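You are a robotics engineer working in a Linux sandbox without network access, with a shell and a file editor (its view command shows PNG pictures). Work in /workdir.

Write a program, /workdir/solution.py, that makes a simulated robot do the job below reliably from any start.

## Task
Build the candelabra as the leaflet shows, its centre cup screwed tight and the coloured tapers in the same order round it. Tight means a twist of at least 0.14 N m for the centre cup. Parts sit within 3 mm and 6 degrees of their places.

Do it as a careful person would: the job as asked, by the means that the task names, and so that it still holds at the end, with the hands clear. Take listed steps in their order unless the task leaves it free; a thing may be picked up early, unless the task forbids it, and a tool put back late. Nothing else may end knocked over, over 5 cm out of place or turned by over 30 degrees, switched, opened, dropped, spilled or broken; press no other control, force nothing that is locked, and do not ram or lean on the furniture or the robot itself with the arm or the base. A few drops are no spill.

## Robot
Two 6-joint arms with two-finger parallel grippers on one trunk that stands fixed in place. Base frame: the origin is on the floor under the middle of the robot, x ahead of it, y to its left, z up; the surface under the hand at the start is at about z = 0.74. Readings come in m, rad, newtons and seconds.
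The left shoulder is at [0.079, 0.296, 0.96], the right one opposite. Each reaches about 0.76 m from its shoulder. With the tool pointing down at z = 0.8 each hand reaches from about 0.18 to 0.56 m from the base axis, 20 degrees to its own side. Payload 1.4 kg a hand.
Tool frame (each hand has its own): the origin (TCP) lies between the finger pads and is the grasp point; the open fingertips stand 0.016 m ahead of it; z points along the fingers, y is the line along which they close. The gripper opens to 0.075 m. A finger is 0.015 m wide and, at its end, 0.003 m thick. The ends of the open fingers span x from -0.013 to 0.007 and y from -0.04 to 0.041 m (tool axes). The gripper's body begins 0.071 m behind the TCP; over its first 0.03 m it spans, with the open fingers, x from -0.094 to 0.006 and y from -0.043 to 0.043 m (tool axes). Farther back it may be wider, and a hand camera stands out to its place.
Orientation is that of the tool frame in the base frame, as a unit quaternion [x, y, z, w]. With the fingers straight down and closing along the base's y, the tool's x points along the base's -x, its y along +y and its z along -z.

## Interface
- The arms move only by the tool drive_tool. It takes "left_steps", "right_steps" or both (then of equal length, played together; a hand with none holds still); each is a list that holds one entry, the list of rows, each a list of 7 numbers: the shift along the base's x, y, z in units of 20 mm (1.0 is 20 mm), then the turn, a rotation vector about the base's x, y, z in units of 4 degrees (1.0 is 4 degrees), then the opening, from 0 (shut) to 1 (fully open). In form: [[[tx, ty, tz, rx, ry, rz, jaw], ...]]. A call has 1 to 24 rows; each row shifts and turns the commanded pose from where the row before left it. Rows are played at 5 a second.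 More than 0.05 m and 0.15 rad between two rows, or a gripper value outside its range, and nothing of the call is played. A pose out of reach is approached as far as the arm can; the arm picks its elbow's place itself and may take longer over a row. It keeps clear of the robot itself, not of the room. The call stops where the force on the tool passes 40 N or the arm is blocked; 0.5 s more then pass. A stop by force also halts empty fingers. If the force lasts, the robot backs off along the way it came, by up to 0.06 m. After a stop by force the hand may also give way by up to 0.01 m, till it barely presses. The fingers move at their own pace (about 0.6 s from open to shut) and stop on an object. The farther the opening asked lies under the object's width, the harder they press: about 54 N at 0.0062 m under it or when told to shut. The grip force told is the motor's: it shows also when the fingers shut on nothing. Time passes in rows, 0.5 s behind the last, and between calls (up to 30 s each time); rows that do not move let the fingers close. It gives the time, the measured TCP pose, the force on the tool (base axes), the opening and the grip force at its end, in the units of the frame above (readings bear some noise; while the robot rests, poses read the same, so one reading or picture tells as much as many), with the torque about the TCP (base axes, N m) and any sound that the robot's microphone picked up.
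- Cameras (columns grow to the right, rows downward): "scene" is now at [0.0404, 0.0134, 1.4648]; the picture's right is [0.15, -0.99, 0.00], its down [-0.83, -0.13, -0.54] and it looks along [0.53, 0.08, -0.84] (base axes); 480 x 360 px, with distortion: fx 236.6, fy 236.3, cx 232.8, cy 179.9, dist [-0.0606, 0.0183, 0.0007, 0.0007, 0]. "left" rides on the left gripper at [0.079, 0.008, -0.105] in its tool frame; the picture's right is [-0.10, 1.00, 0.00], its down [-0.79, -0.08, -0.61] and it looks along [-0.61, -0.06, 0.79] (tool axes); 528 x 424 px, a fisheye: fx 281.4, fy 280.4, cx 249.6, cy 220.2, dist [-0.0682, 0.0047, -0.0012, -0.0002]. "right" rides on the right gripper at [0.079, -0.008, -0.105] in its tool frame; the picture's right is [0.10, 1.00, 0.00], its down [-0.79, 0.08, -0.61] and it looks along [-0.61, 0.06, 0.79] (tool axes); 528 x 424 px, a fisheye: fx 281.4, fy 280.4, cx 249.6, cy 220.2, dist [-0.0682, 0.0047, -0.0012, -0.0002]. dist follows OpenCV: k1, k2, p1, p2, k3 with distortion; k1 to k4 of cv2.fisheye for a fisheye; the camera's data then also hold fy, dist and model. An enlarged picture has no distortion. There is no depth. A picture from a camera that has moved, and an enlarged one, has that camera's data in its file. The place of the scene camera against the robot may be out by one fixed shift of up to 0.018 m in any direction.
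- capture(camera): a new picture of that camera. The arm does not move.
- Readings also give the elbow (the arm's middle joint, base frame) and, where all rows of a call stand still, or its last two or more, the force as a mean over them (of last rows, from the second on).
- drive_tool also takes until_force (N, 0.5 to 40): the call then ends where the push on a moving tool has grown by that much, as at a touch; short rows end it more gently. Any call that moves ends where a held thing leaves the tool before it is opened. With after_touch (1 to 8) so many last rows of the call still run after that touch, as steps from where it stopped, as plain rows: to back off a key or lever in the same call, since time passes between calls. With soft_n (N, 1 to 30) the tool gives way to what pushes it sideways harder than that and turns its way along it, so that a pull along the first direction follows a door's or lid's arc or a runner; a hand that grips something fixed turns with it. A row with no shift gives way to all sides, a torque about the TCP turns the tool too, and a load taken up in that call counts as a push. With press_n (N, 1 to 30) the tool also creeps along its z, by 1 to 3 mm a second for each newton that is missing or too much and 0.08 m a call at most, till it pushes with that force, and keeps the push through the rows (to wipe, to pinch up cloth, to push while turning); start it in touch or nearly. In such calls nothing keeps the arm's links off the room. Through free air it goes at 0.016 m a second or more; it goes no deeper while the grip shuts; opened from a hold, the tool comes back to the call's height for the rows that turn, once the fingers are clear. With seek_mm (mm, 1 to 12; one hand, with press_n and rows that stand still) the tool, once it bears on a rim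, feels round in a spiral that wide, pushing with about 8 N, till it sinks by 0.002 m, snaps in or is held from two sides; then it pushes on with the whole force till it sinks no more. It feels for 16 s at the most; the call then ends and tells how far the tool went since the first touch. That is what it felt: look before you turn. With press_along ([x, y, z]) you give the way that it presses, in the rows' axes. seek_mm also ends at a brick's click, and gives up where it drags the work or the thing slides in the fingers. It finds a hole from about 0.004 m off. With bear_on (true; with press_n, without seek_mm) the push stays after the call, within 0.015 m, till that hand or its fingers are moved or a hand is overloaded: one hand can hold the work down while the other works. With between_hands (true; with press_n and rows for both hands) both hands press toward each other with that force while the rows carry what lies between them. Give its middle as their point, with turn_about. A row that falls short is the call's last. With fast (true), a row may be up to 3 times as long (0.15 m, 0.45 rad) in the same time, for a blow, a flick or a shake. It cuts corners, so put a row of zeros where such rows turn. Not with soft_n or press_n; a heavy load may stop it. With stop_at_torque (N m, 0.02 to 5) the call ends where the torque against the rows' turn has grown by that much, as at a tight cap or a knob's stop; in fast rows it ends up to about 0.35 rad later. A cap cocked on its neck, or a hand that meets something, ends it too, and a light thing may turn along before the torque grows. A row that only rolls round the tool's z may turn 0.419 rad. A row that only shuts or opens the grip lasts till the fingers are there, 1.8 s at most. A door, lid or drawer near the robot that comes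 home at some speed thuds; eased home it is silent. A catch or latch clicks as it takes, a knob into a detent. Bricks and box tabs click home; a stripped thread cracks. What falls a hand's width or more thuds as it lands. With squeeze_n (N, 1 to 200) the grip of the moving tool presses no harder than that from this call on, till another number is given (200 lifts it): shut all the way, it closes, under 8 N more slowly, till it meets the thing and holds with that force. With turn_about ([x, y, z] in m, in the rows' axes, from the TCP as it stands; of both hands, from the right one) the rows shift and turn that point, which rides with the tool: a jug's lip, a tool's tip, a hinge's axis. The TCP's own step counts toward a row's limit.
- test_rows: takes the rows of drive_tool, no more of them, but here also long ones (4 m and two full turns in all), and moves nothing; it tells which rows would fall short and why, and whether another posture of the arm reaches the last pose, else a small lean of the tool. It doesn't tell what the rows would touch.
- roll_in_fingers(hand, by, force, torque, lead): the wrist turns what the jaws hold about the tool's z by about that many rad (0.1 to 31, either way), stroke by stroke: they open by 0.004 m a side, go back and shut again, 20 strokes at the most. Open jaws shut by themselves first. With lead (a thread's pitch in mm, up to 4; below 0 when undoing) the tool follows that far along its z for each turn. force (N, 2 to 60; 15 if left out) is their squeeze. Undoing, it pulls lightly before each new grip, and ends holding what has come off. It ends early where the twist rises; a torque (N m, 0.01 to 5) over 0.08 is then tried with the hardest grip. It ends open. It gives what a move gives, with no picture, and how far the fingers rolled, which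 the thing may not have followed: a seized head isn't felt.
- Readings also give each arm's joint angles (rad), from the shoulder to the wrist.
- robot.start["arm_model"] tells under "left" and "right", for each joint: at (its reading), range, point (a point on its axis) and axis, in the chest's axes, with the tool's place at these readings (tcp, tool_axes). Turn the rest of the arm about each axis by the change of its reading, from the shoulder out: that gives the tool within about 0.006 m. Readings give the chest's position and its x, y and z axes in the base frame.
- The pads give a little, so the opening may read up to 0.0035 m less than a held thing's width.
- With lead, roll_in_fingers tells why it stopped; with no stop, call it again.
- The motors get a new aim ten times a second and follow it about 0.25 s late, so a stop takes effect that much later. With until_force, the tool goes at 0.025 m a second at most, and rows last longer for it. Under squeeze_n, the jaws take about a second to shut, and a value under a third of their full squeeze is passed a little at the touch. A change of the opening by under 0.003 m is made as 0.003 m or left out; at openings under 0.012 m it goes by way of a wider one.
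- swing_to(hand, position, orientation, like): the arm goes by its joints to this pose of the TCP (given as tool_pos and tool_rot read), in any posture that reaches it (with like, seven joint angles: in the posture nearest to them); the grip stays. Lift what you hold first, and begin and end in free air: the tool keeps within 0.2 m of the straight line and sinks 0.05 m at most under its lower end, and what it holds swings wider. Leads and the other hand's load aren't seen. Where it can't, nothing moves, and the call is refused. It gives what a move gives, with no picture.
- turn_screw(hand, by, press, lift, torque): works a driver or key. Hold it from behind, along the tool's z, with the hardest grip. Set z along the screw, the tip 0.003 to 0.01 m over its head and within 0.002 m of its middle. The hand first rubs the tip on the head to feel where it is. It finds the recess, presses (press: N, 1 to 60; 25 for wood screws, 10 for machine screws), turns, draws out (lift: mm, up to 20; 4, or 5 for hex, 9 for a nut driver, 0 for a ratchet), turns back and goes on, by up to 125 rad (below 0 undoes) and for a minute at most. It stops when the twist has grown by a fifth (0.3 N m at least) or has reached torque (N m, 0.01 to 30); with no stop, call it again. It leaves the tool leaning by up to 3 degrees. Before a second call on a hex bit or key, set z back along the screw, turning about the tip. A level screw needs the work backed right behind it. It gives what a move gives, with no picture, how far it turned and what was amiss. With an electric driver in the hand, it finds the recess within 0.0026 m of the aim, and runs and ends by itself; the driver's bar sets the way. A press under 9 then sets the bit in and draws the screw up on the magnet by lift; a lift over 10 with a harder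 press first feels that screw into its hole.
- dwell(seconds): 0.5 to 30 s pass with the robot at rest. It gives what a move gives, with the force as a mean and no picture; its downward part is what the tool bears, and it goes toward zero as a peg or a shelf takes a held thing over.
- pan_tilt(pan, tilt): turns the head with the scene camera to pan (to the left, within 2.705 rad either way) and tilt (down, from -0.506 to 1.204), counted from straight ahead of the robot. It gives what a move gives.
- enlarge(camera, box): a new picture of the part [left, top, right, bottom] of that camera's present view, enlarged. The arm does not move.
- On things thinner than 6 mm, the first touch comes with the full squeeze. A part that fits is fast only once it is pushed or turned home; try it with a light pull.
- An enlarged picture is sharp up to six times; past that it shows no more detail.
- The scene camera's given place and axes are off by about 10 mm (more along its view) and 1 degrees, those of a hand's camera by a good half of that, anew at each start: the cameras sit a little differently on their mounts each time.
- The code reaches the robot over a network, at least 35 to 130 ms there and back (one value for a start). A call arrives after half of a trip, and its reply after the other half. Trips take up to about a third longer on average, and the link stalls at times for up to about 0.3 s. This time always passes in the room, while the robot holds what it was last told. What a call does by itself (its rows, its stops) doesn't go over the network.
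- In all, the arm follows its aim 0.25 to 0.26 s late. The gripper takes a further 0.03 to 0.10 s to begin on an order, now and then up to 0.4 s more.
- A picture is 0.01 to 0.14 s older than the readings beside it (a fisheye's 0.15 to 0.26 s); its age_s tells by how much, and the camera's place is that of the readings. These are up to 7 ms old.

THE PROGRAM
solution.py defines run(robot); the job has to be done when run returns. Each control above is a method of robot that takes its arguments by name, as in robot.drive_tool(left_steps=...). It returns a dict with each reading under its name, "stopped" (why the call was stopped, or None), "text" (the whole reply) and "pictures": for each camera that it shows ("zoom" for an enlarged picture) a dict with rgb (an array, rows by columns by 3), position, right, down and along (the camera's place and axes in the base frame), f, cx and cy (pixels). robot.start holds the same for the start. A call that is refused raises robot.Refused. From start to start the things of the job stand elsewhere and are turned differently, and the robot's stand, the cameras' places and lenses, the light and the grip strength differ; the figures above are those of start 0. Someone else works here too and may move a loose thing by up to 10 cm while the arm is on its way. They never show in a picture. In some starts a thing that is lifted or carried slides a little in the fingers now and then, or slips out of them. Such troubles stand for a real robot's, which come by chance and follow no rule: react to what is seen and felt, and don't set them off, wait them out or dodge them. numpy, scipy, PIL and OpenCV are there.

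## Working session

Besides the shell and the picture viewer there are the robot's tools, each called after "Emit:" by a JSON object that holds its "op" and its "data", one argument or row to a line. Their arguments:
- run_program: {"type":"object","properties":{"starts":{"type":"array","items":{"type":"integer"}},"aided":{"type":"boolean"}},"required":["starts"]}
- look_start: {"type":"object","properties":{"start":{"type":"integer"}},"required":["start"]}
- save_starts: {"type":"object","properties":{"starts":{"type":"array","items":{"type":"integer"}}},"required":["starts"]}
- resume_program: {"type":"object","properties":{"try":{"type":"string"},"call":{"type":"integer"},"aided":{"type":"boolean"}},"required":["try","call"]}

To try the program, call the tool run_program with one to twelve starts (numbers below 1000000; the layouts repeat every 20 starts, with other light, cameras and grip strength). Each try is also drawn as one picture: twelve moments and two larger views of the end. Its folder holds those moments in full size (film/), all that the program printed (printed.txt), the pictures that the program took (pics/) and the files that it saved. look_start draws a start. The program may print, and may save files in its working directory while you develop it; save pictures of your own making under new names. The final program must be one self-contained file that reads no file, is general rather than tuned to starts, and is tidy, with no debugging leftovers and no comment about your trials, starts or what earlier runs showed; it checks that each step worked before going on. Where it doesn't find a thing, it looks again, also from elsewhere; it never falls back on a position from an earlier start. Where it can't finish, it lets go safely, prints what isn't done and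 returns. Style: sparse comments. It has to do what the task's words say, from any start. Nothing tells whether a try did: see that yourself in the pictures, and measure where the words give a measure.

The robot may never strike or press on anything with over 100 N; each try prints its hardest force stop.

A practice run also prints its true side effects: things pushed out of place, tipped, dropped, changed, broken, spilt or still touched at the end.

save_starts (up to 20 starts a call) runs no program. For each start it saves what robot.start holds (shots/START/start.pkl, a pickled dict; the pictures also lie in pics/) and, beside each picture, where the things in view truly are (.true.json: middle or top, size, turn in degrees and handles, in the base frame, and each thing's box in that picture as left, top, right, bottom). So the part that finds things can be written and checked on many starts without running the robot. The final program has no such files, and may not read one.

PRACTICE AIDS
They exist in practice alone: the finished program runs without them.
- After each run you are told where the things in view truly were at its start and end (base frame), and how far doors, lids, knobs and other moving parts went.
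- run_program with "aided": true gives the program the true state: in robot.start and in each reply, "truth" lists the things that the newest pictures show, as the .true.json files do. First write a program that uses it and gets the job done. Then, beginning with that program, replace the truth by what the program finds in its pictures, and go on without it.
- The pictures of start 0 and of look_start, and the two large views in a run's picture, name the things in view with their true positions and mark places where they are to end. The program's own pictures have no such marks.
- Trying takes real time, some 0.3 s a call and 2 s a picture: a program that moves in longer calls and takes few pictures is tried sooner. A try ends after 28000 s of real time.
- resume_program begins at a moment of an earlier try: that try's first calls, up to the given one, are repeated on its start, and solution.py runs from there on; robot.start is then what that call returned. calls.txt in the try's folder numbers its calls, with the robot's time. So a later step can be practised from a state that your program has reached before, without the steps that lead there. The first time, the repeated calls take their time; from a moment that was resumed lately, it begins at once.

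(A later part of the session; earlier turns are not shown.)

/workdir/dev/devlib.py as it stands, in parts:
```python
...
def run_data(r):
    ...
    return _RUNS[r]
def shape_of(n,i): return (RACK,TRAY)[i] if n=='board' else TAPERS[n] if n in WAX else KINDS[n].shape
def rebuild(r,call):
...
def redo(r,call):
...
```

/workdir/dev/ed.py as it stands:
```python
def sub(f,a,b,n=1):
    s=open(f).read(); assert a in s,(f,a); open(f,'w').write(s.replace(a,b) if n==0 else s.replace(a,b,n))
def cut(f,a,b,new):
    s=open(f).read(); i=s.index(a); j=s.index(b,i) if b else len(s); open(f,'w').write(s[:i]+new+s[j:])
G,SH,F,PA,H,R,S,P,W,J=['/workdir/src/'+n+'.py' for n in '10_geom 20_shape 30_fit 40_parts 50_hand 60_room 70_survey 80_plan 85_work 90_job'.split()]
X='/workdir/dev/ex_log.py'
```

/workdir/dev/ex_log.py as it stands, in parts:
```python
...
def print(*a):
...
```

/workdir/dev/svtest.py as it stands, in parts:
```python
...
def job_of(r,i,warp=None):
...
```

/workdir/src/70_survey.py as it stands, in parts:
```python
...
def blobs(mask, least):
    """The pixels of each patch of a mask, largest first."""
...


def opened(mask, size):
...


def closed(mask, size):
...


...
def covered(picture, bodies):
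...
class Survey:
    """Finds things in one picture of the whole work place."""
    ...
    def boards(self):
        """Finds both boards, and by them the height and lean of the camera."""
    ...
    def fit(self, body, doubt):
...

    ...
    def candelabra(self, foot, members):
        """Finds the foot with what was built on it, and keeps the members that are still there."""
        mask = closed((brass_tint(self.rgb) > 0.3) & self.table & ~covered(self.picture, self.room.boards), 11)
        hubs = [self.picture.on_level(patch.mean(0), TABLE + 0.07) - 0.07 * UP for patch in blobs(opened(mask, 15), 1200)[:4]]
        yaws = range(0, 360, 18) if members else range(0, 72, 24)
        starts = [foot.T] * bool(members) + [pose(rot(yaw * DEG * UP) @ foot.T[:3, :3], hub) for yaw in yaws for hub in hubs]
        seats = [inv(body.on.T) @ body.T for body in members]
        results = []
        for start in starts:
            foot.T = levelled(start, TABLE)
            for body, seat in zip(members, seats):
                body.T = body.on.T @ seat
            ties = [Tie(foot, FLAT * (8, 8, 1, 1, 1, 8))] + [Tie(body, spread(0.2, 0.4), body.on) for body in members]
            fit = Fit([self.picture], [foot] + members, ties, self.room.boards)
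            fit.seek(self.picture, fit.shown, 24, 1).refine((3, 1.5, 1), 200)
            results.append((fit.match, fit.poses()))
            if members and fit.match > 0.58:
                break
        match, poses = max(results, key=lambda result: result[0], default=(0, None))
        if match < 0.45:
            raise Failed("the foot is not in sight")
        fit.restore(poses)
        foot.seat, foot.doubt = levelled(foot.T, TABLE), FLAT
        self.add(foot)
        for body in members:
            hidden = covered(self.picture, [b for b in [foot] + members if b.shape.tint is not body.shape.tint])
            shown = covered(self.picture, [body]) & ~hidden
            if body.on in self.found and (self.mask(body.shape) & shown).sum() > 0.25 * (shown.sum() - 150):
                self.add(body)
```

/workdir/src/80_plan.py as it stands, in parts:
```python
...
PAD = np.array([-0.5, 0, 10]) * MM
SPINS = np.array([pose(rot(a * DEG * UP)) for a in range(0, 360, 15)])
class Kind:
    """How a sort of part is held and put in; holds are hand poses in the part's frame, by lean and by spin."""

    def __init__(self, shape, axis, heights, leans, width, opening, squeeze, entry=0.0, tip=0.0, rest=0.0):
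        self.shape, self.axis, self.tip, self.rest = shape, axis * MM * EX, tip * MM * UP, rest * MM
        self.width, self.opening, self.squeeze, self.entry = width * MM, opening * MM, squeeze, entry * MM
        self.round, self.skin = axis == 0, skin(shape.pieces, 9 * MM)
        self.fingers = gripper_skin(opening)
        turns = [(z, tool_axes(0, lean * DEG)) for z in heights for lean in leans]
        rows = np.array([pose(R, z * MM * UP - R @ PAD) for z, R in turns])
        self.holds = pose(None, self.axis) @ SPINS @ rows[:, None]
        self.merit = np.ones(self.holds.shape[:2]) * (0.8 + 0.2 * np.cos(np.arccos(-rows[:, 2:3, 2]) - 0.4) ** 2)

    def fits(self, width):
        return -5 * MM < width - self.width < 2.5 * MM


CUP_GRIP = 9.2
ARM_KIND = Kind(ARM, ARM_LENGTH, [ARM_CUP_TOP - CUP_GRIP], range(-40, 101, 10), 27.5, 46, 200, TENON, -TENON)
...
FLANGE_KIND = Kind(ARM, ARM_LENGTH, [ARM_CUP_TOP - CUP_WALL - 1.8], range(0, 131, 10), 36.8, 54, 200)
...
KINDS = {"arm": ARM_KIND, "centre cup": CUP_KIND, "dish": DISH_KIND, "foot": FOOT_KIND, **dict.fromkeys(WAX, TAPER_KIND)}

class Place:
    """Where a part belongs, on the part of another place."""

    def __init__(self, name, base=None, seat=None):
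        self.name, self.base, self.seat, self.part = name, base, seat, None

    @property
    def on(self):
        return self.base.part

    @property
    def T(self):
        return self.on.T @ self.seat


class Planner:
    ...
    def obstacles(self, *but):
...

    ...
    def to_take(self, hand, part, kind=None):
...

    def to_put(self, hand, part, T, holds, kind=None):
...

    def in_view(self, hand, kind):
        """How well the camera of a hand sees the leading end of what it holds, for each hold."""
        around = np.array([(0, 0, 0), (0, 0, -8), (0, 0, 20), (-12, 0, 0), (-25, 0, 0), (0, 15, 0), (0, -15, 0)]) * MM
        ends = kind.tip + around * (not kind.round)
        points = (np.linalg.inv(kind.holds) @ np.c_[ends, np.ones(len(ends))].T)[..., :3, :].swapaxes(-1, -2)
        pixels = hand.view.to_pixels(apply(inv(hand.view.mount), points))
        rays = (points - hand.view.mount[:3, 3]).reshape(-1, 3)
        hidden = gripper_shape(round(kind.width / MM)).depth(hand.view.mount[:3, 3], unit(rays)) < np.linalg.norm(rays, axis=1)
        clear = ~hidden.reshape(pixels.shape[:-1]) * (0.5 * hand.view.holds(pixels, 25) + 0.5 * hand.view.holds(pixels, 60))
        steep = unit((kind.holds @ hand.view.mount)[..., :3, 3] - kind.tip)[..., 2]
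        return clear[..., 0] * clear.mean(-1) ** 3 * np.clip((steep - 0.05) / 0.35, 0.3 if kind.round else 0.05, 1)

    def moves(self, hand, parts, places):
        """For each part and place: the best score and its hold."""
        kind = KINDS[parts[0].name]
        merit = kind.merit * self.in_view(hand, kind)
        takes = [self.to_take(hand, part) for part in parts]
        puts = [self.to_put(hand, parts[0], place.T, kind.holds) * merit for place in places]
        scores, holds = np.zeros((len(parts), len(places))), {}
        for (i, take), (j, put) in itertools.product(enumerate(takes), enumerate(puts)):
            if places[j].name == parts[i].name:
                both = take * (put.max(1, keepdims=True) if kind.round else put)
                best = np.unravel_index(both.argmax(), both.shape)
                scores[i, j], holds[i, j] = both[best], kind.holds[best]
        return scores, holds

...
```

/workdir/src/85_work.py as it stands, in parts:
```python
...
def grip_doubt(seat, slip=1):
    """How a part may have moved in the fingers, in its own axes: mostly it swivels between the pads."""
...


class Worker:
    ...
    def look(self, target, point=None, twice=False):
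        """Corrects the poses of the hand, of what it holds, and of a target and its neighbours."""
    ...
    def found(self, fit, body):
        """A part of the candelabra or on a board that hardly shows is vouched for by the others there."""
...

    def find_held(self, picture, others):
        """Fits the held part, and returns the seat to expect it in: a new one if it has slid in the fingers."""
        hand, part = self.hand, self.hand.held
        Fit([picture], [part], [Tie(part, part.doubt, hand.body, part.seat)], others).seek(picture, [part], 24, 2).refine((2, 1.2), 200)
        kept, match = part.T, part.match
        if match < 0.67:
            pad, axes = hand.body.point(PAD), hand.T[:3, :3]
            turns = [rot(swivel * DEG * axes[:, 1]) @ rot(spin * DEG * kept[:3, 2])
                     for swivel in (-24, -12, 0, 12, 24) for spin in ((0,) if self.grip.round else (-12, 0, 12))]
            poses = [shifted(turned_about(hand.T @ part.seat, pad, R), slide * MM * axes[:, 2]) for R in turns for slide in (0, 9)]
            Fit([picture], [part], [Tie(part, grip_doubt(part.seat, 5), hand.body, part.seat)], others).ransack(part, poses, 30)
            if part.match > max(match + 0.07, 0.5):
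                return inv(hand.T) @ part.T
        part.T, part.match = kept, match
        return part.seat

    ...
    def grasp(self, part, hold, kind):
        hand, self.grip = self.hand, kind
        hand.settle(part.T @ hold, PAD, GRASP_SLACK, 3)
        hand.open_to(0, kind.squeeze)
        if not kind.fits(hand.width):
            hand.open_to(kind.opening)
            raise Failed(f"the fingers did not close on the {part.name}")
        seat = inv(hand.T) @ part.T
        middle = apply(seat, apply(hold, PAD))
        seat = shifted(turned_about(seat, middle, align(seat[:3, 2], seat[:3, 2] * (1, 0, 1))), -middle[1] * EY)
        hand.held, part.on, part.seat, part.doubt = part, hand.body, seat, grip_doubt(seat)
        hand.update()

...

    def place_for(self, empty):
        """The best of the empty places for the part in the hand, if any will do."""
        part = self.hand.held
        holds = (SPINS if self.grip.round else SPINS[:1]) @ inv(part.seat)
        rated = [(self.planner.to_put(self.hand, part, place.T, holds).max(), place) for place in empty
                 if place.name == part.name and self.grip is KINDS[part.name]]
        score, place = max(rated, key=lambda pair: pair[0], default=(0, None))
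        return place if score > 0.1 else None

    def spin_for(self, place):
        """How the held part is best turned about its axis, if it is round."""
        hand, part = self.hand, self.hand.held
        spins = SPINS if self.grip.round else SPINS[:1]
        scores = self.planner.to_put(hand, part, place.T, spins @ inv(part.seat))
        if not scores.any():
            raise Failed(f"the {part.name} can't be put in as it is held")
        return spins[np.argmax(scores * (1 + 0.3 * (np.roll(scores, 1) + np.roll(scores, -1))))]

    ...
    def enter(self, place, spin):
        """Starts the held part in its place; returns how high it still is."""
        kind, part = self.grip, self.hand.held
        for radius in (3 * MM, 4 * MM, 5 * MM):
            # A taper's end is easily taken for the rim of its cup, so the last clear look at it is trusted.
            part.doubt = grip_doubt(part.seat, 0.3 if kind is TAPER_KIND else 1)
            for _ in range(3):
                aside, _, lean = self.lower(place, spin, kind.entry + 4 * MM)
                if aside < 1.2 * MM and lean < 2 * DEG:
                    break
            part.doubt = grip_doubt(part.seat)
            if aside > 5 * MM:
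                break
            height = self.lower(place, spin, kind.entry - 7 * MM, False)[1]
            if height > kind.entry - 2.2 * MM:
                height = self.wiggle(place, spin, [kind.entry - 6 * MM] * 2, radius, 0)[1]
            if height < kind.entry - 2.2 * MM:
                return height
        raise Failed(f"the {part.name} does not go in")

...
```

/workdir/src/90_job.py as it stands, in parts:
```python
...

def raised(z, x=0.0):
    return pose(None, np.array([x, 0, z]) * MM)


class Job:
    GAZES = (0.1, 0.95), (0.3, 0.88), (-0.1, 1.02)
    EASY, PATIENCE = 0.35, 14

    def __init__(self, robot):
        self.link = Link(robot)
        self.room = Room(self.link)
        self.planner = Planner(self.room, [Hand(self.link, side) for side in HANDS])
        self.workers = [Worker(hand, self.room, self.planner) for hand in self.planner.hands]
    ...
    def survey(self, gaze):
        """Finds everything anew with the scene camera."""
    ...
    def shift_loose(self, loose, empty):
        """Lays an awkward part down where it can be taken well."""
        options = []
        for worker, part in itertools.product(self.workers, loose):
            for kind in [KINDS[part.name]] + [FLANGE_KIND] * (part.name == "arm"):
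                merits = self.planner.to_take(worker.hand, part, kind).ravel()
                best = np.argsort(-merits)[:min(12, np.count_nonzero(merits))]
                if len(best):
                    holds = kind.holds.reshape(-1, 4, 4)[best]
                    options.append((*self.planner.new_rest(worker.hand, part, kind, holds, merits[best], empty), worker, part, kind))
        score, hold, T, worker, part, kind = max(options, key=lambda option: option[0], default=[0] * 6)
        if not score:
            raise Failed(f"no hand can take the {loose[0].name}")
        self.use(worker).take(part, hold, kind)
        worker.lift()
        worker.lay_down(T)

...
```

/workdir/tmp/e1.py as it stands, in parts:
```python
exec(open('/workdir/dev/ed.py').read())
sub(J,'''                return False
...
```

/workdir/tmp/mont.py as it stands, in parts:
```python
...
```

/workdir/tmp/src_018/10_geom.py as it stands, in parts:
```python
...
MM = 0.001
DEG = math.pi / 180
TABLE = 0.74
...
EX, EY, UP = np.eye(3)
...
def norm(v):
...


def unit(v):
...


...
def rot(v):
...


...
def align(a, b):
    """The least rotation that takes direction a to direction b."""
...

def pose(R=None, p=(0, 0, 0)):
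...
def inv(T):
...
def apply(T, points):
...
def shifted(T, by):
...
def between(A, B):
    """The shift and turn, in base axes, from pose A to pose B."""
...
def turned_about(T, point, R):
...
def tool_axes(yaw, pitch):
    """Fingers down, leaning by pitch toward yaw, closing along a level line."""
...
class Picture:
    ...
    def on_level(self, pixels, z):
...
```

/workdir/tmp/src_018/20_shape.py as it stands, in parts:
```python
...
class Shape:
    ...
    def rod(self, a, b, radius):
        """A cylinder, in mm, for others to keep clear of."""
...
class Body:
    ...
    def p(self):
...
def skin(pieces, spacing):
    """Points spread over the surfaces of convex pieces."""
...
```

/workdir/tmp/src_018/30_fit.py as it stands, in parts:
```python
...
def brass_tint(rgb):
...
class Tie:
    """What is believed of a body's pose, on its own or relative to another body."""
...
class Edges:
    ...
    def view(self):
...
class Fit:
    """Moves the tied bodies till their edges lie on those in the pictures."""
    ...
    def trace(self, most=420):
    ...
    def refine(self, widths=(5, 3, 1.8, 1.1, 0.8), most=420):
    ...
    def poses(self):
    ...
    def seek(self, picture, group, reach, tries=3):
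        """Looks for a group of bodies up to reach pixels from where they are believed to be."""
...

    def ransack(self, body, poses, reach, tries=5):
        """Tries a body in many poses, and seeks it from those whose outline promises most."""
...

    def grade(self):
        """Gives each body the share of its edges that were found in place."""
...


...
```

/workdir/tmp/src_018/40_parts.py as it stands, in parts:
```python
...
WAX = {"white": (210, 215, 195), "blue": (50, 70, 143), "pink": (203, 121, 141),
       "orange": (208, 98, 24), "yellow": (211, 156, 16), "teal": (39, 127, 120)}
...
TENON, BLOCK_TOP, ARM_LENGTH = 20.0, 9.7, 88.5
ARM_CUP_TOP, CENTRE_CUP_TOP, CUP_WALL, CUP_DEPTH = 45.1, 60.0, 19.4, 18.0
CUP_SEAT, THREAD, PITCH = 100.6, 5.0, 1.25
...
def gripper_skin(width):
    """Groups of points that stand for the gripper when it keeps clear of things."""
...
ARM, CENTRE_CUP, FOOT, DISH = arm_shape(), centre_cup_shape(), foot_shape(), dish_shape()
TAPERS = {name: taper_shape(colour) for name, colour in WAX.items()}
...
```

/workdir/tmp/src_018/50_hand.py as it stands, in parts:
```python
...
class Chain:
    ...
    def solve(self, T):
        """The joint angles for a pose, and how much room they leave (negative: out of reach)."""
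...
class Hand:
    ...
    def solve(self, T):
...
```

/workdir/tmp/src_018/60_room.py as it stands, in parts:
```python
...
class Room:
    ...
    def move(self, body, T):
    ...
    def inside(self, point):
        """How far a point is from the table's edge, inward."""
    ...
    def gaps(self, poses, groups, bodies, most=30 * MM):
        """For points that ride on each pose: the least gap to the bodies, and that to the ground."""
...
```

```bash
cd /workdir; cp -r src tmp/src_019; cat > tmp/e.py <<'E'
exec(open('dev/ed.py').read())
cut(F,"    def ransack(","    def grade(",'''    def evidence(self, body):
        """Unlike the share of found edges, this does not grow when a part of the body is taken to be hidden."""
        self.refine((1.5, 1), 2000)
        return self.found[body] - 0.3 * self.sought[body]

    def ransack(self, body, poses, reach, tries=5):
        """Tries a body in many poses, seeks it from those whose outline promises most, and returns the best evidence."""
        picture, promises, results = self.pictures[0], [], []
        steps = np.arange(-int(reach / 2), int(reach / 2) + 1)
        for body.T in poses:
            self.trace(130)
            votes = [e.votes(np.dstack(np.meshgrid(steps, steps))).max() / (len(e.local) + 20) for e in self.edges]
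            promises.append(sum(votes))
        for i in np.argsort(promises)[-tries:]:
            body.T = poses[i]
            results.append((self.seek(picture, [body], reach, 1).evidence(body) - self.strain, body.match, body.T))
        evidence, body.match, body.T = max(results, key=lambda result: result[0])
        return evidence

''')
cut(W,"        Fit([picture], [part], [Tie(part, part.doubt","        if match < 0.67",'''        fit = Fit([picture], [part], [Tie(part, part.doubt, hand.body, part.seat)], others)
        evidence = fit.seek(picture, [part], 24, 2).evidence(part)
        kept, match = part.T, part.match
''')
cut(W,"            Fit([picture], [part], [Tie(part, grip_doubt(part.seat, 5)","                return inv(hand.T) @ part.T",'''            fit = Fit([picture], [part], [Tie(part, grip_doubt(part.seat, 5), hand.body, part.seat)], others)
            better = fit.ransack(part, poses, 30)
            DEBUG.append((round(evidence), round(match, 2), round(better), round(part.match, 2), (between(kept, part.T)[3:] / DEG).round()))
            if better > 1.25 * evidence + 10 and part.match > 0.5:
''')
E
python3 tmp/e.py; cat > tmp/t.py <<'E'
DEBUG=[]
exec(open('dev/devlib.py').read())
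for r,cs in (('019_start54',(89,92,98,101,128,132,167,177)),('019_start57',(143,147,153,159,170,188,192,332,338)),('019_start61',(152,156)),('016_start36',(188,192,196,200)),('018_start43',(602,)),('018_start47',(545,)),('018_start45',(460,)),('016_start29',(296,314,381)),('016_start21',(133,164))):
    for c in cs:
        c=min(x['call'] for x in run_data(r)['looks'] if x['call']>=c)
        w,t,rec=rebuild(r,c); s0=w.hand.held.seat.copy(); DEBUG.clear()
        try: w.look(t,*rec['args'][0],**rec['args'][1])
        except Failed as e: print('LOST')
        d=between(s0,w.hand.held.seat); print(r[-2:],c,w.hand.held.name,(d[:3]/MM).round(1),(d[3:]/DEG).round(1),'%.2f'%w.hand.held.match,DEBUG)
E
python3 tmp/t.py
```

```text
54 89 arm [ 0.2 -0.  -0.6] [ 0.3  0.2 -0.2] 0.69 []
54 92 arm [-0.4 -0.3 -0.5] [-0.2 -1.   0.4] 0.68 [(88, np.float64(0.65), 88, np.float64(0.65), array([ 0., -0., -0.]))]
54 98 arm [-0.1 -0.2 -0.3] [ 0.3 -0.1 -0. ] 0.73 []
54 101 arm [-0.1 -0.1 -0.3] [-0.  -0.3  0.1] 0.72 []
54 128 arm [ -1.5   0.2 -15.2] [-0.3 -9.5 -0.1] 0.71 []
54 132 arm [  0.2   0.8 -15.9] [-0.1 -9.2 -0.5] 0.62 [(62, np.float64(0.61), 57, np.float64(0.59), array([ 0., -0.,  7.]))]
54 167 arm [  2.    0.5 -10.6] [ 0.2 -6.9 -0.3] 0.62 [(48, np.float64(0.58), 48, np.float64(0.58), array([-0., -0.,  5.]))]
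54 177 arm [ 0.8 -1.2 -0.4] [-0.2 -0.3  0.8] 0.59 [(42, np.float64(0.52), 50, np.float64(0.61), array([ 3., -1., -7.]))]
57 147 arm [-1.5  0.1 -3.1] [ 0.2 -2.8 -0.3] 0.64 [(76, np.float64(0.59), 61, np.float64(0.52), array([ 5., -2.,  1.]))]
57 147 arm [-1.5  0.1 -3.1] [ 0.2 -2.8 -0.3] 0.64 [(76, np.float64(0.59), 61, np.float64(0.52), array([ 5., -2.,  1.]))]
57 153 arm [-0.5  0.6 -0.5] [-0.7 -1.7 -0.2] 0.64 []
57 159 arm [ 0.3 -0.2 -1. ] [ 0.3 -0.3  0.1] 0.55 []
57 170 arm [-0.2  0.3 -0.5] [-0.7 -0.7 -0.1] 0.72 []
57 188 arm [ -1.7  -0.4 -11.9] [ 0.7 -7.9  0.1] 0.54 []
57 192 arm [-1.4  0.9 -9.6] [ 0.2 -6.9 -0.7] 0.62 [(55, np.float64(0.59), 59, np.float64(0.6), array([-0., -1.,  2.]))]
57 332 arm [ 0.2 -0.3  0.1] [-0.1  0.   0.2] 0.61 [(41, np.float64(0.53), 50, np.float64(0.55), array([-0.,  0., -3.]))]
57 338 arm [-1.9 -0.8 22.7] [-2.  15.5  0.4] 0.70 []
61 152 arm [ 3.1  0.  -9.1] [-0.4 -5.2 -0.3] 0.73 []
61 156 arm [ 3.7 -0.1 -9.1] [-0.1 -5.   0.2] 0.68 [(68, np.float64(0.62), 82, np.float64(0.63), array([-18.,  13.,  -0.]))]
36 188 arm [ -0.7  -0.8 -11.4] [ 0.3 -6.6  0.4] 0.71 []
36 192 arm [ 0.  -0.3 -9.9] [ 0.5 -6.1  0.2] 0.70 [(75, np.float64(0.65), 90, np.float64(0.68), array([ 0., -0.,  0.]))]
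36 196 arm [ 0.8  0.4 -9.4] [-0.3 -5.9 -0.3] 0.69 [(77, np.float64(0.65), 74, np.float64(0.64), array([ 0., -0., -0.]))]
36 200 arm [  2.5   0.4 -11.8] [ 0.7 -7.1 -0.2] 0.69 [(68, np.float64(0.66), 69, np.float64(0.68), array([-0., -0.,  0.]))]
43 602 dish [13.   0.  -7.1] [ 0.4  0.4 -0.6] 0.72 [(10, np.float64(0.35), 105, np.float64(0.73), array([ 1., -5.,  2.]))]
47 545 dish [-2.7 -0.1  0.8] [ 2.   9.1 -1.5] 0.62 [(45, np.float64(0.45), 88, np.float64(0.61), array([6., 6., 1.]))]
45 460 dish [ 0.7 -0.3  0.3] [ 0.5 12.8 -2.8] 0.74 [(12, np.float64(0.35), 72, np.float64(0.75), array([-11.,   6.,   2.]))]
29 296 arm [-3.7 -2.2 14.2] [-0.5  6.6  1.4] 0.55 [(63, np.float64(0.56), 78, np.float64(0.74), array([ 1.,  3., 12.]))]
29 314 arm [-0.8 16.3 -0.2] [ 5.7 -4.1 -8.9] 0.62 [(39, np.float64(0.51), 66, np.float64(0.65), array([-1., -0.,  7.]))]
29 381 arm [ 3.8 -1.6  1.7] [-3.  -5.8  0.9] 0.81 []
21 133 arm [-1.3  3.9  8.4] [ 1.7  4.1 -2. ] 0.71 []
21 164 arm [-1.5  3.1  9.5] [ 1.3  4.2 -1.7] 0.77 []
```

```bash
cd /workdir; cat > tmp/e.py <<'E'
exec(open('dev/ed.py').read())
cut(W,"            better = fit.ransack","                return inv(hand.T) @ part.T",'''            if fit.ransack(part, poses, 30) > 1.25 * evidence + 12 and part.match > 0.5:
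''')
E
python3 tmp/e.py; cat > dev/sliptest.py <<'E'
exec(open('/workdir/dev/devlib.py').read())
from multiprocessing import Pool
def one(a):
    r,c=a; rng=np.random.default_rng(c)
    fit,w=redo(r,c); true=w.hand.held.seat.copy(); tip=w.grip.tip
    w,t,rec=rebuild(r,c); p=w.hand.held
    sw,sl,sp=rng.uniform(-22,22),rng.uniform(-9,0)*rng.integers(2),rng.uniform(-10,10)*rng.integers(2)
    p.seat=shifted(turned_about(true,PAD,rot(sw*DEG*EY)@rot(sp*DEG*true[:3,2])),sl*MM*UP); p.T=w.hand.T@p.seat
    try: w.look(t,*rec['args'][0],**rec['args'][1])
    except Failed: return r[-2:],c,p.name,'LOST',round(sw),round(sl),round(sp)
    e=norm(apply(p.seat,tip)-apply(true,tip))/MM; a=math.acos(min(1,p.seat[:3,2]@true[:3,2]))/DEG
    if e>3 or a>4: return r[-2:],c,p.name,rec['args'][0] and 'at place' or 'lifted','%.1f mm %.1f deg m%.2f'%(e,a,p.match),round(sw),round(sl),round(sp)
if __name__=='__main__':
    L=[]
    for r in sys.argv[1:]:
        looks=run_data(r)['looks']
        for a,b,c in zip(looks,looks[1:],looks[2:]):
            if b['held'] and not a['held'] and b['ok'] and b['state'][b['target']][0]==b['held']: L+=[(r,b['call'])]+[(r,c['call'])]*bool(c['held'] and c['ok'])
    with Pool(2) as p: out=[o for o in p.map(one,L,1) if o]
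    print(len(L)); [print(*o) for o in out]
E
time python3 dev/sliptest.py 019_start52 019_start53 019_start55 019_start66
```

```text
147
52 600 teal lifted 1.4 mm 4.2 deg m0.81 -13 -9 8
53 510 dish at place 4.9 mm 3.4 deg m0.50 3 -5 0
53 686 white at place 4.3 mm 3.4 deg m0.70 0 0 -9
53 718 yellow lifted 19.0 mm 12.6 deg m0.81 15 -5 8
55 98 arm lifted 26.9 mm 12.8 deg m0.57 20 -1 0
55 101 arm at place 24.2 mm 11.8 deg m0.56 20 0 2
55 166 arm at place 10.1 mm 1.1 deg m0.57 10 0 -5
55 399 dish at place 5.5 mm 5.8 deg m0.50 8 -3 0
55 632 yellow lifted 9.1 mm 8.0 deg m0.77 -18 -4 0
66 152 arm lifted 5.9 mm 2.5 deg m0.75 -12 -7 0
66 399 dish at place 5.1 mm 1.1 deg m0.54 8 -3 0
66 605 white lifted 6.4 mm 5.3 deg m0.68 -17 -2 0
66 607 white at place 5.0 mm 4.4 deg m0.76 6 0 -10
66 675 teal lifted 3.9 mm 3.6 deg m0.85 -14 0 0
66 677 teal at place 4.9 mm 5.5 deg m0.86 -21 -3 5
66 737 teal lifted 5.3 mm 1.5 deg m0.73 -6 -8 0
real	1m49.042s
user	3m20.560s
sys	0m0.918s
```

```bash
cd /workdir; cat > tmp/t.py <<'E'
exec(open('/workdir/dev/sliptest.py').read().split('if __name__')[0])
_e=Fit.evidence
def ev(self,b):
    r=_e(self,b); print('  ev %.0f m %.2f n %d strain %.1f'%(r,b.match,self.sought[b],self.strain), (between(TRUE[0],b.T)[3:]/DEG).round()); return r
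for r,c in (('019_start55',98),('019_start55',166),('019_start53',718),('019_start53',510)):
    Fit.evidence=_e; fit,w=redo(r,c); TRUE=[w.hand.held.T.copy()]; Fit.evidence=ev; print(one((r,c)))
E
python3 tmp/t.py
```

```text
  ev 100 m 0.66 n 269 strain 0.3 [ 0. -0. -0.]
  ev 63 m 0.55 n 246 strain 2.5 [21.  1. -1.]
  ev 98 m 0.66 n 266 strain 0.0 [ 0. -0. -0.]
  ev 71 m 0.58 n 241 strain 1.5 [13.  1.  0.]
  ev 73 m 0.59 n 244 strain 1.5 [13.  1.  0.]
  ev 101 m 0.66 n 269 strain 0.0 [ 1. -0. -0.]
  ev 69 m 0.57 n 242 strain 39.0 [13.  1.  0.]
  ev 58 m 0.55 n 218 strain 3.4 [10. -0. -4.]
  ev 96 m 0.65 n 266 strain 2.2 [ 0. -0. -0.]
  ev 72 m 0.59 n 242 strain 2.2 [13.  1.  0.]
  ev 96 m 0.65 n 266 strain 2.1 [ 1. -0. -0.]
  ev 58 m 0.56 n 217 strain 3.5 [14. -0. -4.]
('55', 98, 'arm', 'lifted', '26.9 mm 12.8 deg m0.57', 20, -1, 0)
  ev 100 m 0.67 n 265 strain 0.6 [ 0. -0. -0.]
  ev 60 m 0.51 n 270 strain 0.2 [-1.  4. -2.]
  ev 51 m 0.48 n 269 strain 1.1 [-1.  6.  6.]
  ev 74 m 0.57 n 263 strain 0.9 [-0.  1. -6.]
  ev 100 m 0.67 n 263 strain 0.0 [ 0. -0. -0.]
  ev 101 m 0.67 n 265 strain 0.0 [ 0. -0. -0.]
  ev 80 m 0.58 n 274 strain 7.6 [-1.  1. -6.]
  ev 53 m 0.49 n 267 strain 8.5 [-0.  1.  8.]
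  ev 52 m 0.48 n 269 strain 4.2 [  0.   2. -16.]
  ev 76 m 0.57 n 271 strain 0.4 [-1.  1. -6.]
  ev 77 m 0.58 n 264 strain 0.4 [-0.  1. -6.]
  ev 100 m 0.67 n 264 strain 1.2 [ 0. -0. -0.]
('55', 166, 'arm', 'at place', '10.1 mm 1.1 deg m0.57', 10, 0, -5)
  ev 41 m 0.82 n 71 strain 3.6 [ 0. -0.  0.]
  ev 37 m 0.80 n 66 strain 9.1 [ 1. 13.  8.]
('53', 718, 'yellow', 'lifted', '19.0 mm 12.6 deg m0.81', 15, -5, 8)
  ev 76 m 0.57 n 270 strain 0.1 [ 0.  0. -0.]
  ev 51 m 0.49 n 256 strain 0.6 [-6.  3.  0.]
  ev 71 m 0.55 n 271 strain 0.0 [1. 0. 1.]
  ev 51 m 0.49 n 258 strain 0.6 [-6.  2. -2.]
  ev 72 m 0.55 n 274 strain 0.0 [1. 0. 0.]
  ev 77 m 0.58 n 268 strain 0.0 [ 0.  0. -1.]
  ev 58 m 0.51 n 268 strain 3.8 [-3.  3. -0.]
  ev 55 m 0.50 n 256 strain 0.8 [-7.  2.  2.]
  ev 33 m 0.41 n 287 strain 2.7 [13.  3.  1.]
  ev 77 m 0.57 n 271 strain 0.7 [ 0.  0. -1.]
  ev 75 m 0.56 n 272 strain 0.8 [1. 0. 1.]
  ev 54 m 0.49 n 268 strain 0.5 [-4.  3. -4.]
('53', 510, 'dish', 'at place', '4.9 mm 3.4 deg m0.50', 3, -5, 0)
```

```bash
cd /workdir; cat > tmp/e.py <<'E'
exec(open('dev/ed.py').read())
sub(W,"> 1.25 * evidence + 12 and","> 1.15 * evidence + 8 and")
# in_view for any holds
sub(P,'''    def in_view(self, hand, kind):''','''    def in_view(self, hand, kind, holds):''')
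sub(P,"(np.linalg.inv(kind.holds) @","(np.linalg.inv(holds) @")
sub(P,"steep = unit((kind.holds @ hand.view.mount)","steep = unit((holds @ hand.view.mount)")
sub(P,"self.in_view(hand, kind)","self.in_view(hand, kind, kind.holds)")
E
python3 tmp/e.py; cat > tmp/t.py <<'E'
exec(open('/workdir/dev/devlib.py').read())
import collections
for r in sorted(glob.glob('runs/01[89]*')):
    r=r[5:]; out=[]; D=run_data(r); prev=None
    for x in D['looks']:
        if x['held'] and x['args'][0] and x['state'][x['target']][0]!=x['held'] :
            if prev is None or not prev['held'] or prev['state'][prev['target']][0]==prev['held']: out.append([x['held'][:2],x['call']])
            if not out: continue
            seat=[s[4] for s in x['state'] if s[3]==len(x['state'])][0]
            if 'h' not in globals() or h.side!=x['side'] or hr!=r: w,_,_=rebuild(r,x['call']); h=w.hand; hr=r
            out[-1].append(round(float(w.planner.in_view(h,KINDS[x['held']],inv(seat)[None])[0]),2))
        prev=x
    for o in out:
        if len(o)>2 and min(o[2:])<.15: print(r[-2:],*o[:22])
E
python3 tmp/t.py
```

```text
40 wh 615 0.06 0.06 0.06 0.06 0.06 0.06
54 ar 89 1.0 1.0 0.0 0.0 0.0 0.0 0.0 0.0 0.0 0.0 0.0 0.0 0.0 0.0 0.0 0.0 0.0 0.0 0.0 0.0
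57 ar 142 1.0 1.0 0.0 0.0 0.0 0.0 0.0 0.0 0.0 0.0 0.0 0.0 0.0 0.0 0.0 0.0 0.0 0.0 0.0 0.0
61 ar 123 1.0 1.0 1.0 1.0 1.0 0.63 0.63 0.19 0.0
```

```bash
cd /workdir; cat > tmp/t.py <<'E'
exec(open('dev/state.py').read())
job,pic,s,held=job_of('019_start56',1); job.survey(())
arm=[b for b in job.room.parts if b.name=='arm' and not b.on][0]; h=job.workers[0].hand; pl=job.planner
for name,frame,hs,op in (('rod',pose(rot(106.5*DEG*EY),(.044,0,-.0008)),[-10,0,13],20),('bend',pose(rot(55*DEG*EY),(.0795,0,-.0012)),[0],20),('tenon',pose(None,(0,0,0)),[-10,5],22)):
  for z in hs:
    K=Kind(ARM, 0, [z], range(20, 161, 10), 7, op, 200); K.holds=frame@K.holds
    P=arm.T@K.holds
    room=h.solve(P)[1]
    things,ground=job.room.gaps(P,K.fingers,pl.obstacles(arm),16*MM); ground=ground.reshape(room.shape); things=things.reshape(room.shape)
    ok=np.argwhere((room>0.06)); ok=sorted(ok,key=lambda k:-ground[tuple(k)])[:4]
    for i,j in ok: print(name,z,i*10+20,j*15,'%.2f'%room[i,j],'%.1f %.1f'%(things[i,j]/MM,ground[i,j]/MM), '%.2f'%pl.to_take(h,arm,K)[i,j])
E
python3 tmp/t.py
```

```text
rod -10 70 225 0.12 16.0 -1.1 0.00
rod -10 100 240 0.18 15.9 -1.2 0.00
rod -10 110 240 0.24 8.0 -1.5 0.00
rod -10 120 240 0.25 6.9 -1.6 0.00
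rod 0 70 225 0.07 16.0 0.3 0.06
rod 0 100 240 0.16 16.0 0.3 0.08
rod 0 110 240 0.23 16.0 -0.0 0.00
rod 0 120 240 0.25 8.5 -0.1 0.00
rod 13 100 240 0.14 16.0 2.2 0.37
rod 13 110 240 0.22 16.0 1.9 0.48
rod 13 120 240 0.24 13.7 1.8 0.50
rod 13 80 225 0.30 16.0 1.6 0.53
bend 0 130 255 0.15 -5.4 6.0 0.00
bend 0 120 225 0.21 10.6 4.0 0.54
bend 0 120 210 0.31 9.5 -0.8 0.00
bend 0 130 240 0.38 -7.0 -1.2 0.00
tenon -10 130 255 0.07 3.5 -2.2 0.00
tenon -10 130 270 0.34 0.2 -2.5 0.00
tenon -10 120 285 0.19 3.6 -5.2 0.00
tenon -10 130 285 0.57 -4.8 -5.4 0.00
tenon 5 130 270 0.19 -1.4 -3.1 0.00
tenon 5 130 285 0.42 -6.6 -6.0 0.00
tenon 5 120 300 0.23 -4.7 -7.9 0.00
tenon 5 130 300 0.59 -9.9 -8.1 0.00
```

```bash
cd /workdir; cat > tmp/e.py <<'E'
exec(open('dev/ed.py').read())
cut(P,"    def __init__(self, shape, axis, heights","    def fits(self",'''    def __init__(self, shape, frame, heights, leans, width, opening, squeeze, entry=0.0, tip=0.0, rest=0.0):
        self.axis, self.tip, self.rest = frame[:3, 2], tip * MM * UP, rest * MM
        self.width, self.opening, self.squeeze, self.entry = width * MM, opening * MM, squeeze, entry * MM
        self.round, self.skin = shape is not ARM, skin(shape.pieces, 9 * MM)
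        self.fingers = gripper_skin(opening)
        turns = [(z, tool_axes(0, lean * DEG)) for z in heights for lean in leans]
        rows = np.array([pose(R, z * MM * UP - R @ PAD) for z, R in turns])
        self.holds = frame @ SPINS @ rows[:, None]
        self.merit = np.ones(self.holds.shape[:2]) * (0.8 + 0.2 * np.cos(np.arccos(-rows[:, 2:3, 2]) - 0.4) ** 2)

''')
sub(P,"holds are hand poses in the part's frame, by lean and by spin.","holds are hand poses round the z of a frame on it, by lean and spin.")
cut(P,"CUP_GRIP = 9.2","\n\nclass Place",'''def raised(z, x=0.0, pitch=0.0):
    return pose(rot(pitch * DEG * EY), np.array([x, 0, z]) * MM)


ARM_KIND = Kind(ARM, raised(ARM_CUP_TOP, ARM_LENGTH), [-9.2], range(-40, 101, 10), 27.5, 46, 200, TENON, -TENON)
# Held across, an arm swivels between the pads when it is pressed in.
ARM_KIND.merit *= 0.55 + 0.45 * abs(ARM_KIND.holds[..., 0, 1])
CUP_KIND = Kind(CENTRE_CUP, raised(CENTRE_CUP_TOP), [-9.2], range(-45, 106, 15), 27.5, 48, 200, 10, rest=THREAD)
DISH_KIND = Kind(DISH, raised(0), [10.5], range(-30, 61, 15), 55, 73, 25, CUP_WALL)
TAPER_KIND = Kind(TAPERS["white"], raised(0), [55, 75], range(-30, 106, 15), 20, 42, 25, CUP_DEPTH)
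FOOT_KIND = Kind(FOOT, raised(0), [76], range(0, 61, 15), 64.2, 75, 200)
KINDS = {"arm": ARM_KIND, "centre cup": CUP_KIND, "dish": DISH_KIND, "foot": FOOT_KIND, **dict.fromkeys(WAX, TAPER_KIND)}
# Holds that only serve to lay a part down better: an arm by its flange or its rod.
MAKESHIFTS = {"arm": [Kind(ARM, raised(ARM_CUP_TOP - CUP_WALL, ARM_LENGTH), [-1.8], range(0, 131, 10), 36.8, 54, 200),
                      Kind(ARM, raised(-0.8, 44, 106.5), [0, 13], range(60, 121, 10), 7, 20, 200)]}
''')
cut(J,"def raised(","class Job","")
sub(J,"[FLANGE_KIND] * (part.name == \"arm\")","MAKESHIFTS.get(part.name, [])")
sub(W,"align(seat[:3, 2], seat[:3, 2] * (1, 0, 1))","align(axis, axis * (1, 0, 1))")
sub(W,"        middle = apply(seat, apply(hold, PAD))\n","        middle, axis = apply(seat, apply(hold, PAD)), seat[:3, :3] @ kind.axis\n")
sub(W,"rot(spin * DEG * kept[:3, 2])","rot(spin * DEG * kept[:3, :3] @ self.grip.axis)")
cut(W,"    def place_for(","    def spin_for",'''    def sees_tip(self):
        return self.planner.in_view(self.hand, self.grip, inv(self.hand.held.seat)[None])[0] > 0

    def place_for(self, empty):
        """The best of the empty places for the part in the hand, if it is still held well enough for any."""
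        part = self.hand.held
        try:
            self.look(part)
        except Failed:
            return None
        holds = (SPINS if self.grip.round else SPINS[:1]) @ inv(part.seat)
        rated = [(self.planner.to_put(self.hand, part, place.T, holds).max(), place) for place in empty
                 if place.name == part.name and self.grip is KINDS[part.name] and self.sees_tip()]
        score, place = max(rated, key=lambda pair: pair[0], default=(0, None))
        return place if score > 0.1 else None

''')
sub(W,"            if aside > 5 * MM:\n","            if aside > 5 * MM or not self.sees_tip():\n")
# glare on the hub
cut(S,"        mask = closed((brass_tint(self.rgb) > 0.3)","        yaws =",'''        glare = (self.rgb[..., 0] > 150) & ~self.bare
        mask = closed(((brass_tint(self.rgb) > 0.3) | glare) & self.table & ~covered(self.picture, self.room.boards), 11)
        hubs = [self.picture.on_level(patch.mean(0), TABLE + 0.07) - 0.07 * UP for patch in blobs(opened(mask, 15), 900)[:4]]
''')
sub(S,"        results = []\n        for start in starts:","        results, before = [], foot.T\n        for start in starts:")
sub(S,'''        if match < 0.45:
''','''        if match < 0.45:
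            self.room.move(foot, before)
''')
E
python3 tmp/e.py; grep -n "\.axis\|kind.shape\|grip.shape\|KINDS\[.*\]\.shape\|FLANGE\|CUP_GRIP" src/* dev/*.py | cut -c1-150; sed -i 's/else KINDS\[n\].shape/else FOOT if n=="foot" else SHAPES[n]/' dev/devlib.py; python3 dev/svtest.py 019_start59:0 019_start59:1 019_start59:3 019_start59:4 019_start59:8; cat > tmp/t.py <<'E'
exec(open('dev/state.py').read())
import collections
R=collections.defaultdict(list)
for r in sorted(glob.glob('runs/019*')):
    r=r[5:]; D=run_data(r); i=[k for k,s in enumerate(D['surveys']) if 'found' in s][0]
    job,pic,s,_=job_of(r,i); sv=Survey(job.room,pic); sv.boards(); H={w.hand.side:w.hand for w in job.workers}
    for s in D['sends']:
        if s['held'] and s['held']!='foot' and len(s['aims'])>9:
            p=H[s['side']].place(s['aims'])[:,:3,3]
            if norm(p[-1]-p[0])<.08: continue
            k=s['held'] if s['held'] not in WAX else 'taper'
            R[k].append((len(p),p[3:10,2].mean()-.74,p[:,2].max()-.74,p[-1,2]-.74,min(job.room.inside(x) for x in p),min(job.room.inside(x) for x in p[[0,-1]])))
for k,v in R.items(): print(k,len(v)); print(np.percentile(v,[5,25,50,75,95],axis=0).round(2))
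E
python3 tmp/t.py
```

```text
src/80_plan.py:11:        self.axis, self.tip, self.rest = frame[:3, 2], tip * MM * UP, rest * MM
src/85_work.py:111:            turns = [rot(swivel * DEG * axes[:, 1]) @ rot(spin * DEG * kept[:3, :3] @ self.grip.axis)
src/85_work.py:163:        middle, axis = apply(seat, apply(hold, PAD)), seat[:3, :3] @ kind.axis
dev/devlib.py:70:def shape_of(n,i): return (RACK,TRAY)[i] if n=='board' else TAPERS[n] if n in WAX else KINDS[n].shape
dev/smoke.py:23:    def grasp(self,part,hold,kind): R.want=kind.width; log.append('~'*(kind is FLANGE_KIND)); return g(self,part,hold,kind)
CARD ('019_start59', 0) [0.715 0.129 0.74 ] -9 0.427
5 surveys

arm 70
[[11.45  0.14  0.21  0.11 -0.09 -0.09]
 [15.    0.19  0.24  0.17 -0.02 -0.01]
 [17.    0.23  0.27  0.18  0.06  0.06]
 [22.    0.25  0.28  0.18  0.11  0.14]
 [29.55  0.28  0.34  0.26  0.2   0.2 ]]
centre cup 8
[[10.35  0.19  0.26  0.19  0.04  0.07]
 [11.75  0.23  0.27  0.2   0.08  0.09]
 [12.5   0.25  0.28  0.2   0.09  0.1 ]
 [15.5   0.28  0.34  0.2   0.1   0.1 ]
 [24.15  0.29  0.37  0.2   0.11  0.11]]
dish 53
[[10.6   0.14  0.21  0.16 -0.02 -0.01]
 [14.    0.19  0.22  0.17  0.02  0.03]
 [17.    0.2   0.24  0.18  0.08  0.09]
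 [19.    0.22  0.28  0.18  0.1   0.11]
 [25.6   0.24  0.32  0.2   0.13  0.17]]
taper 45
[[11.2   0.19  0.25  0.21 -0.02 -0.02]
 [14.    0.22  0.27  0.22  0.    0.02]
 [16.    0.24  0.3   0.23  0.07  0.08]
 [19.    0.27  0.34  0.24  0.12  0.15]
 [23.8   0.29  0.38  0.26  0.2   0.2 ]]
```

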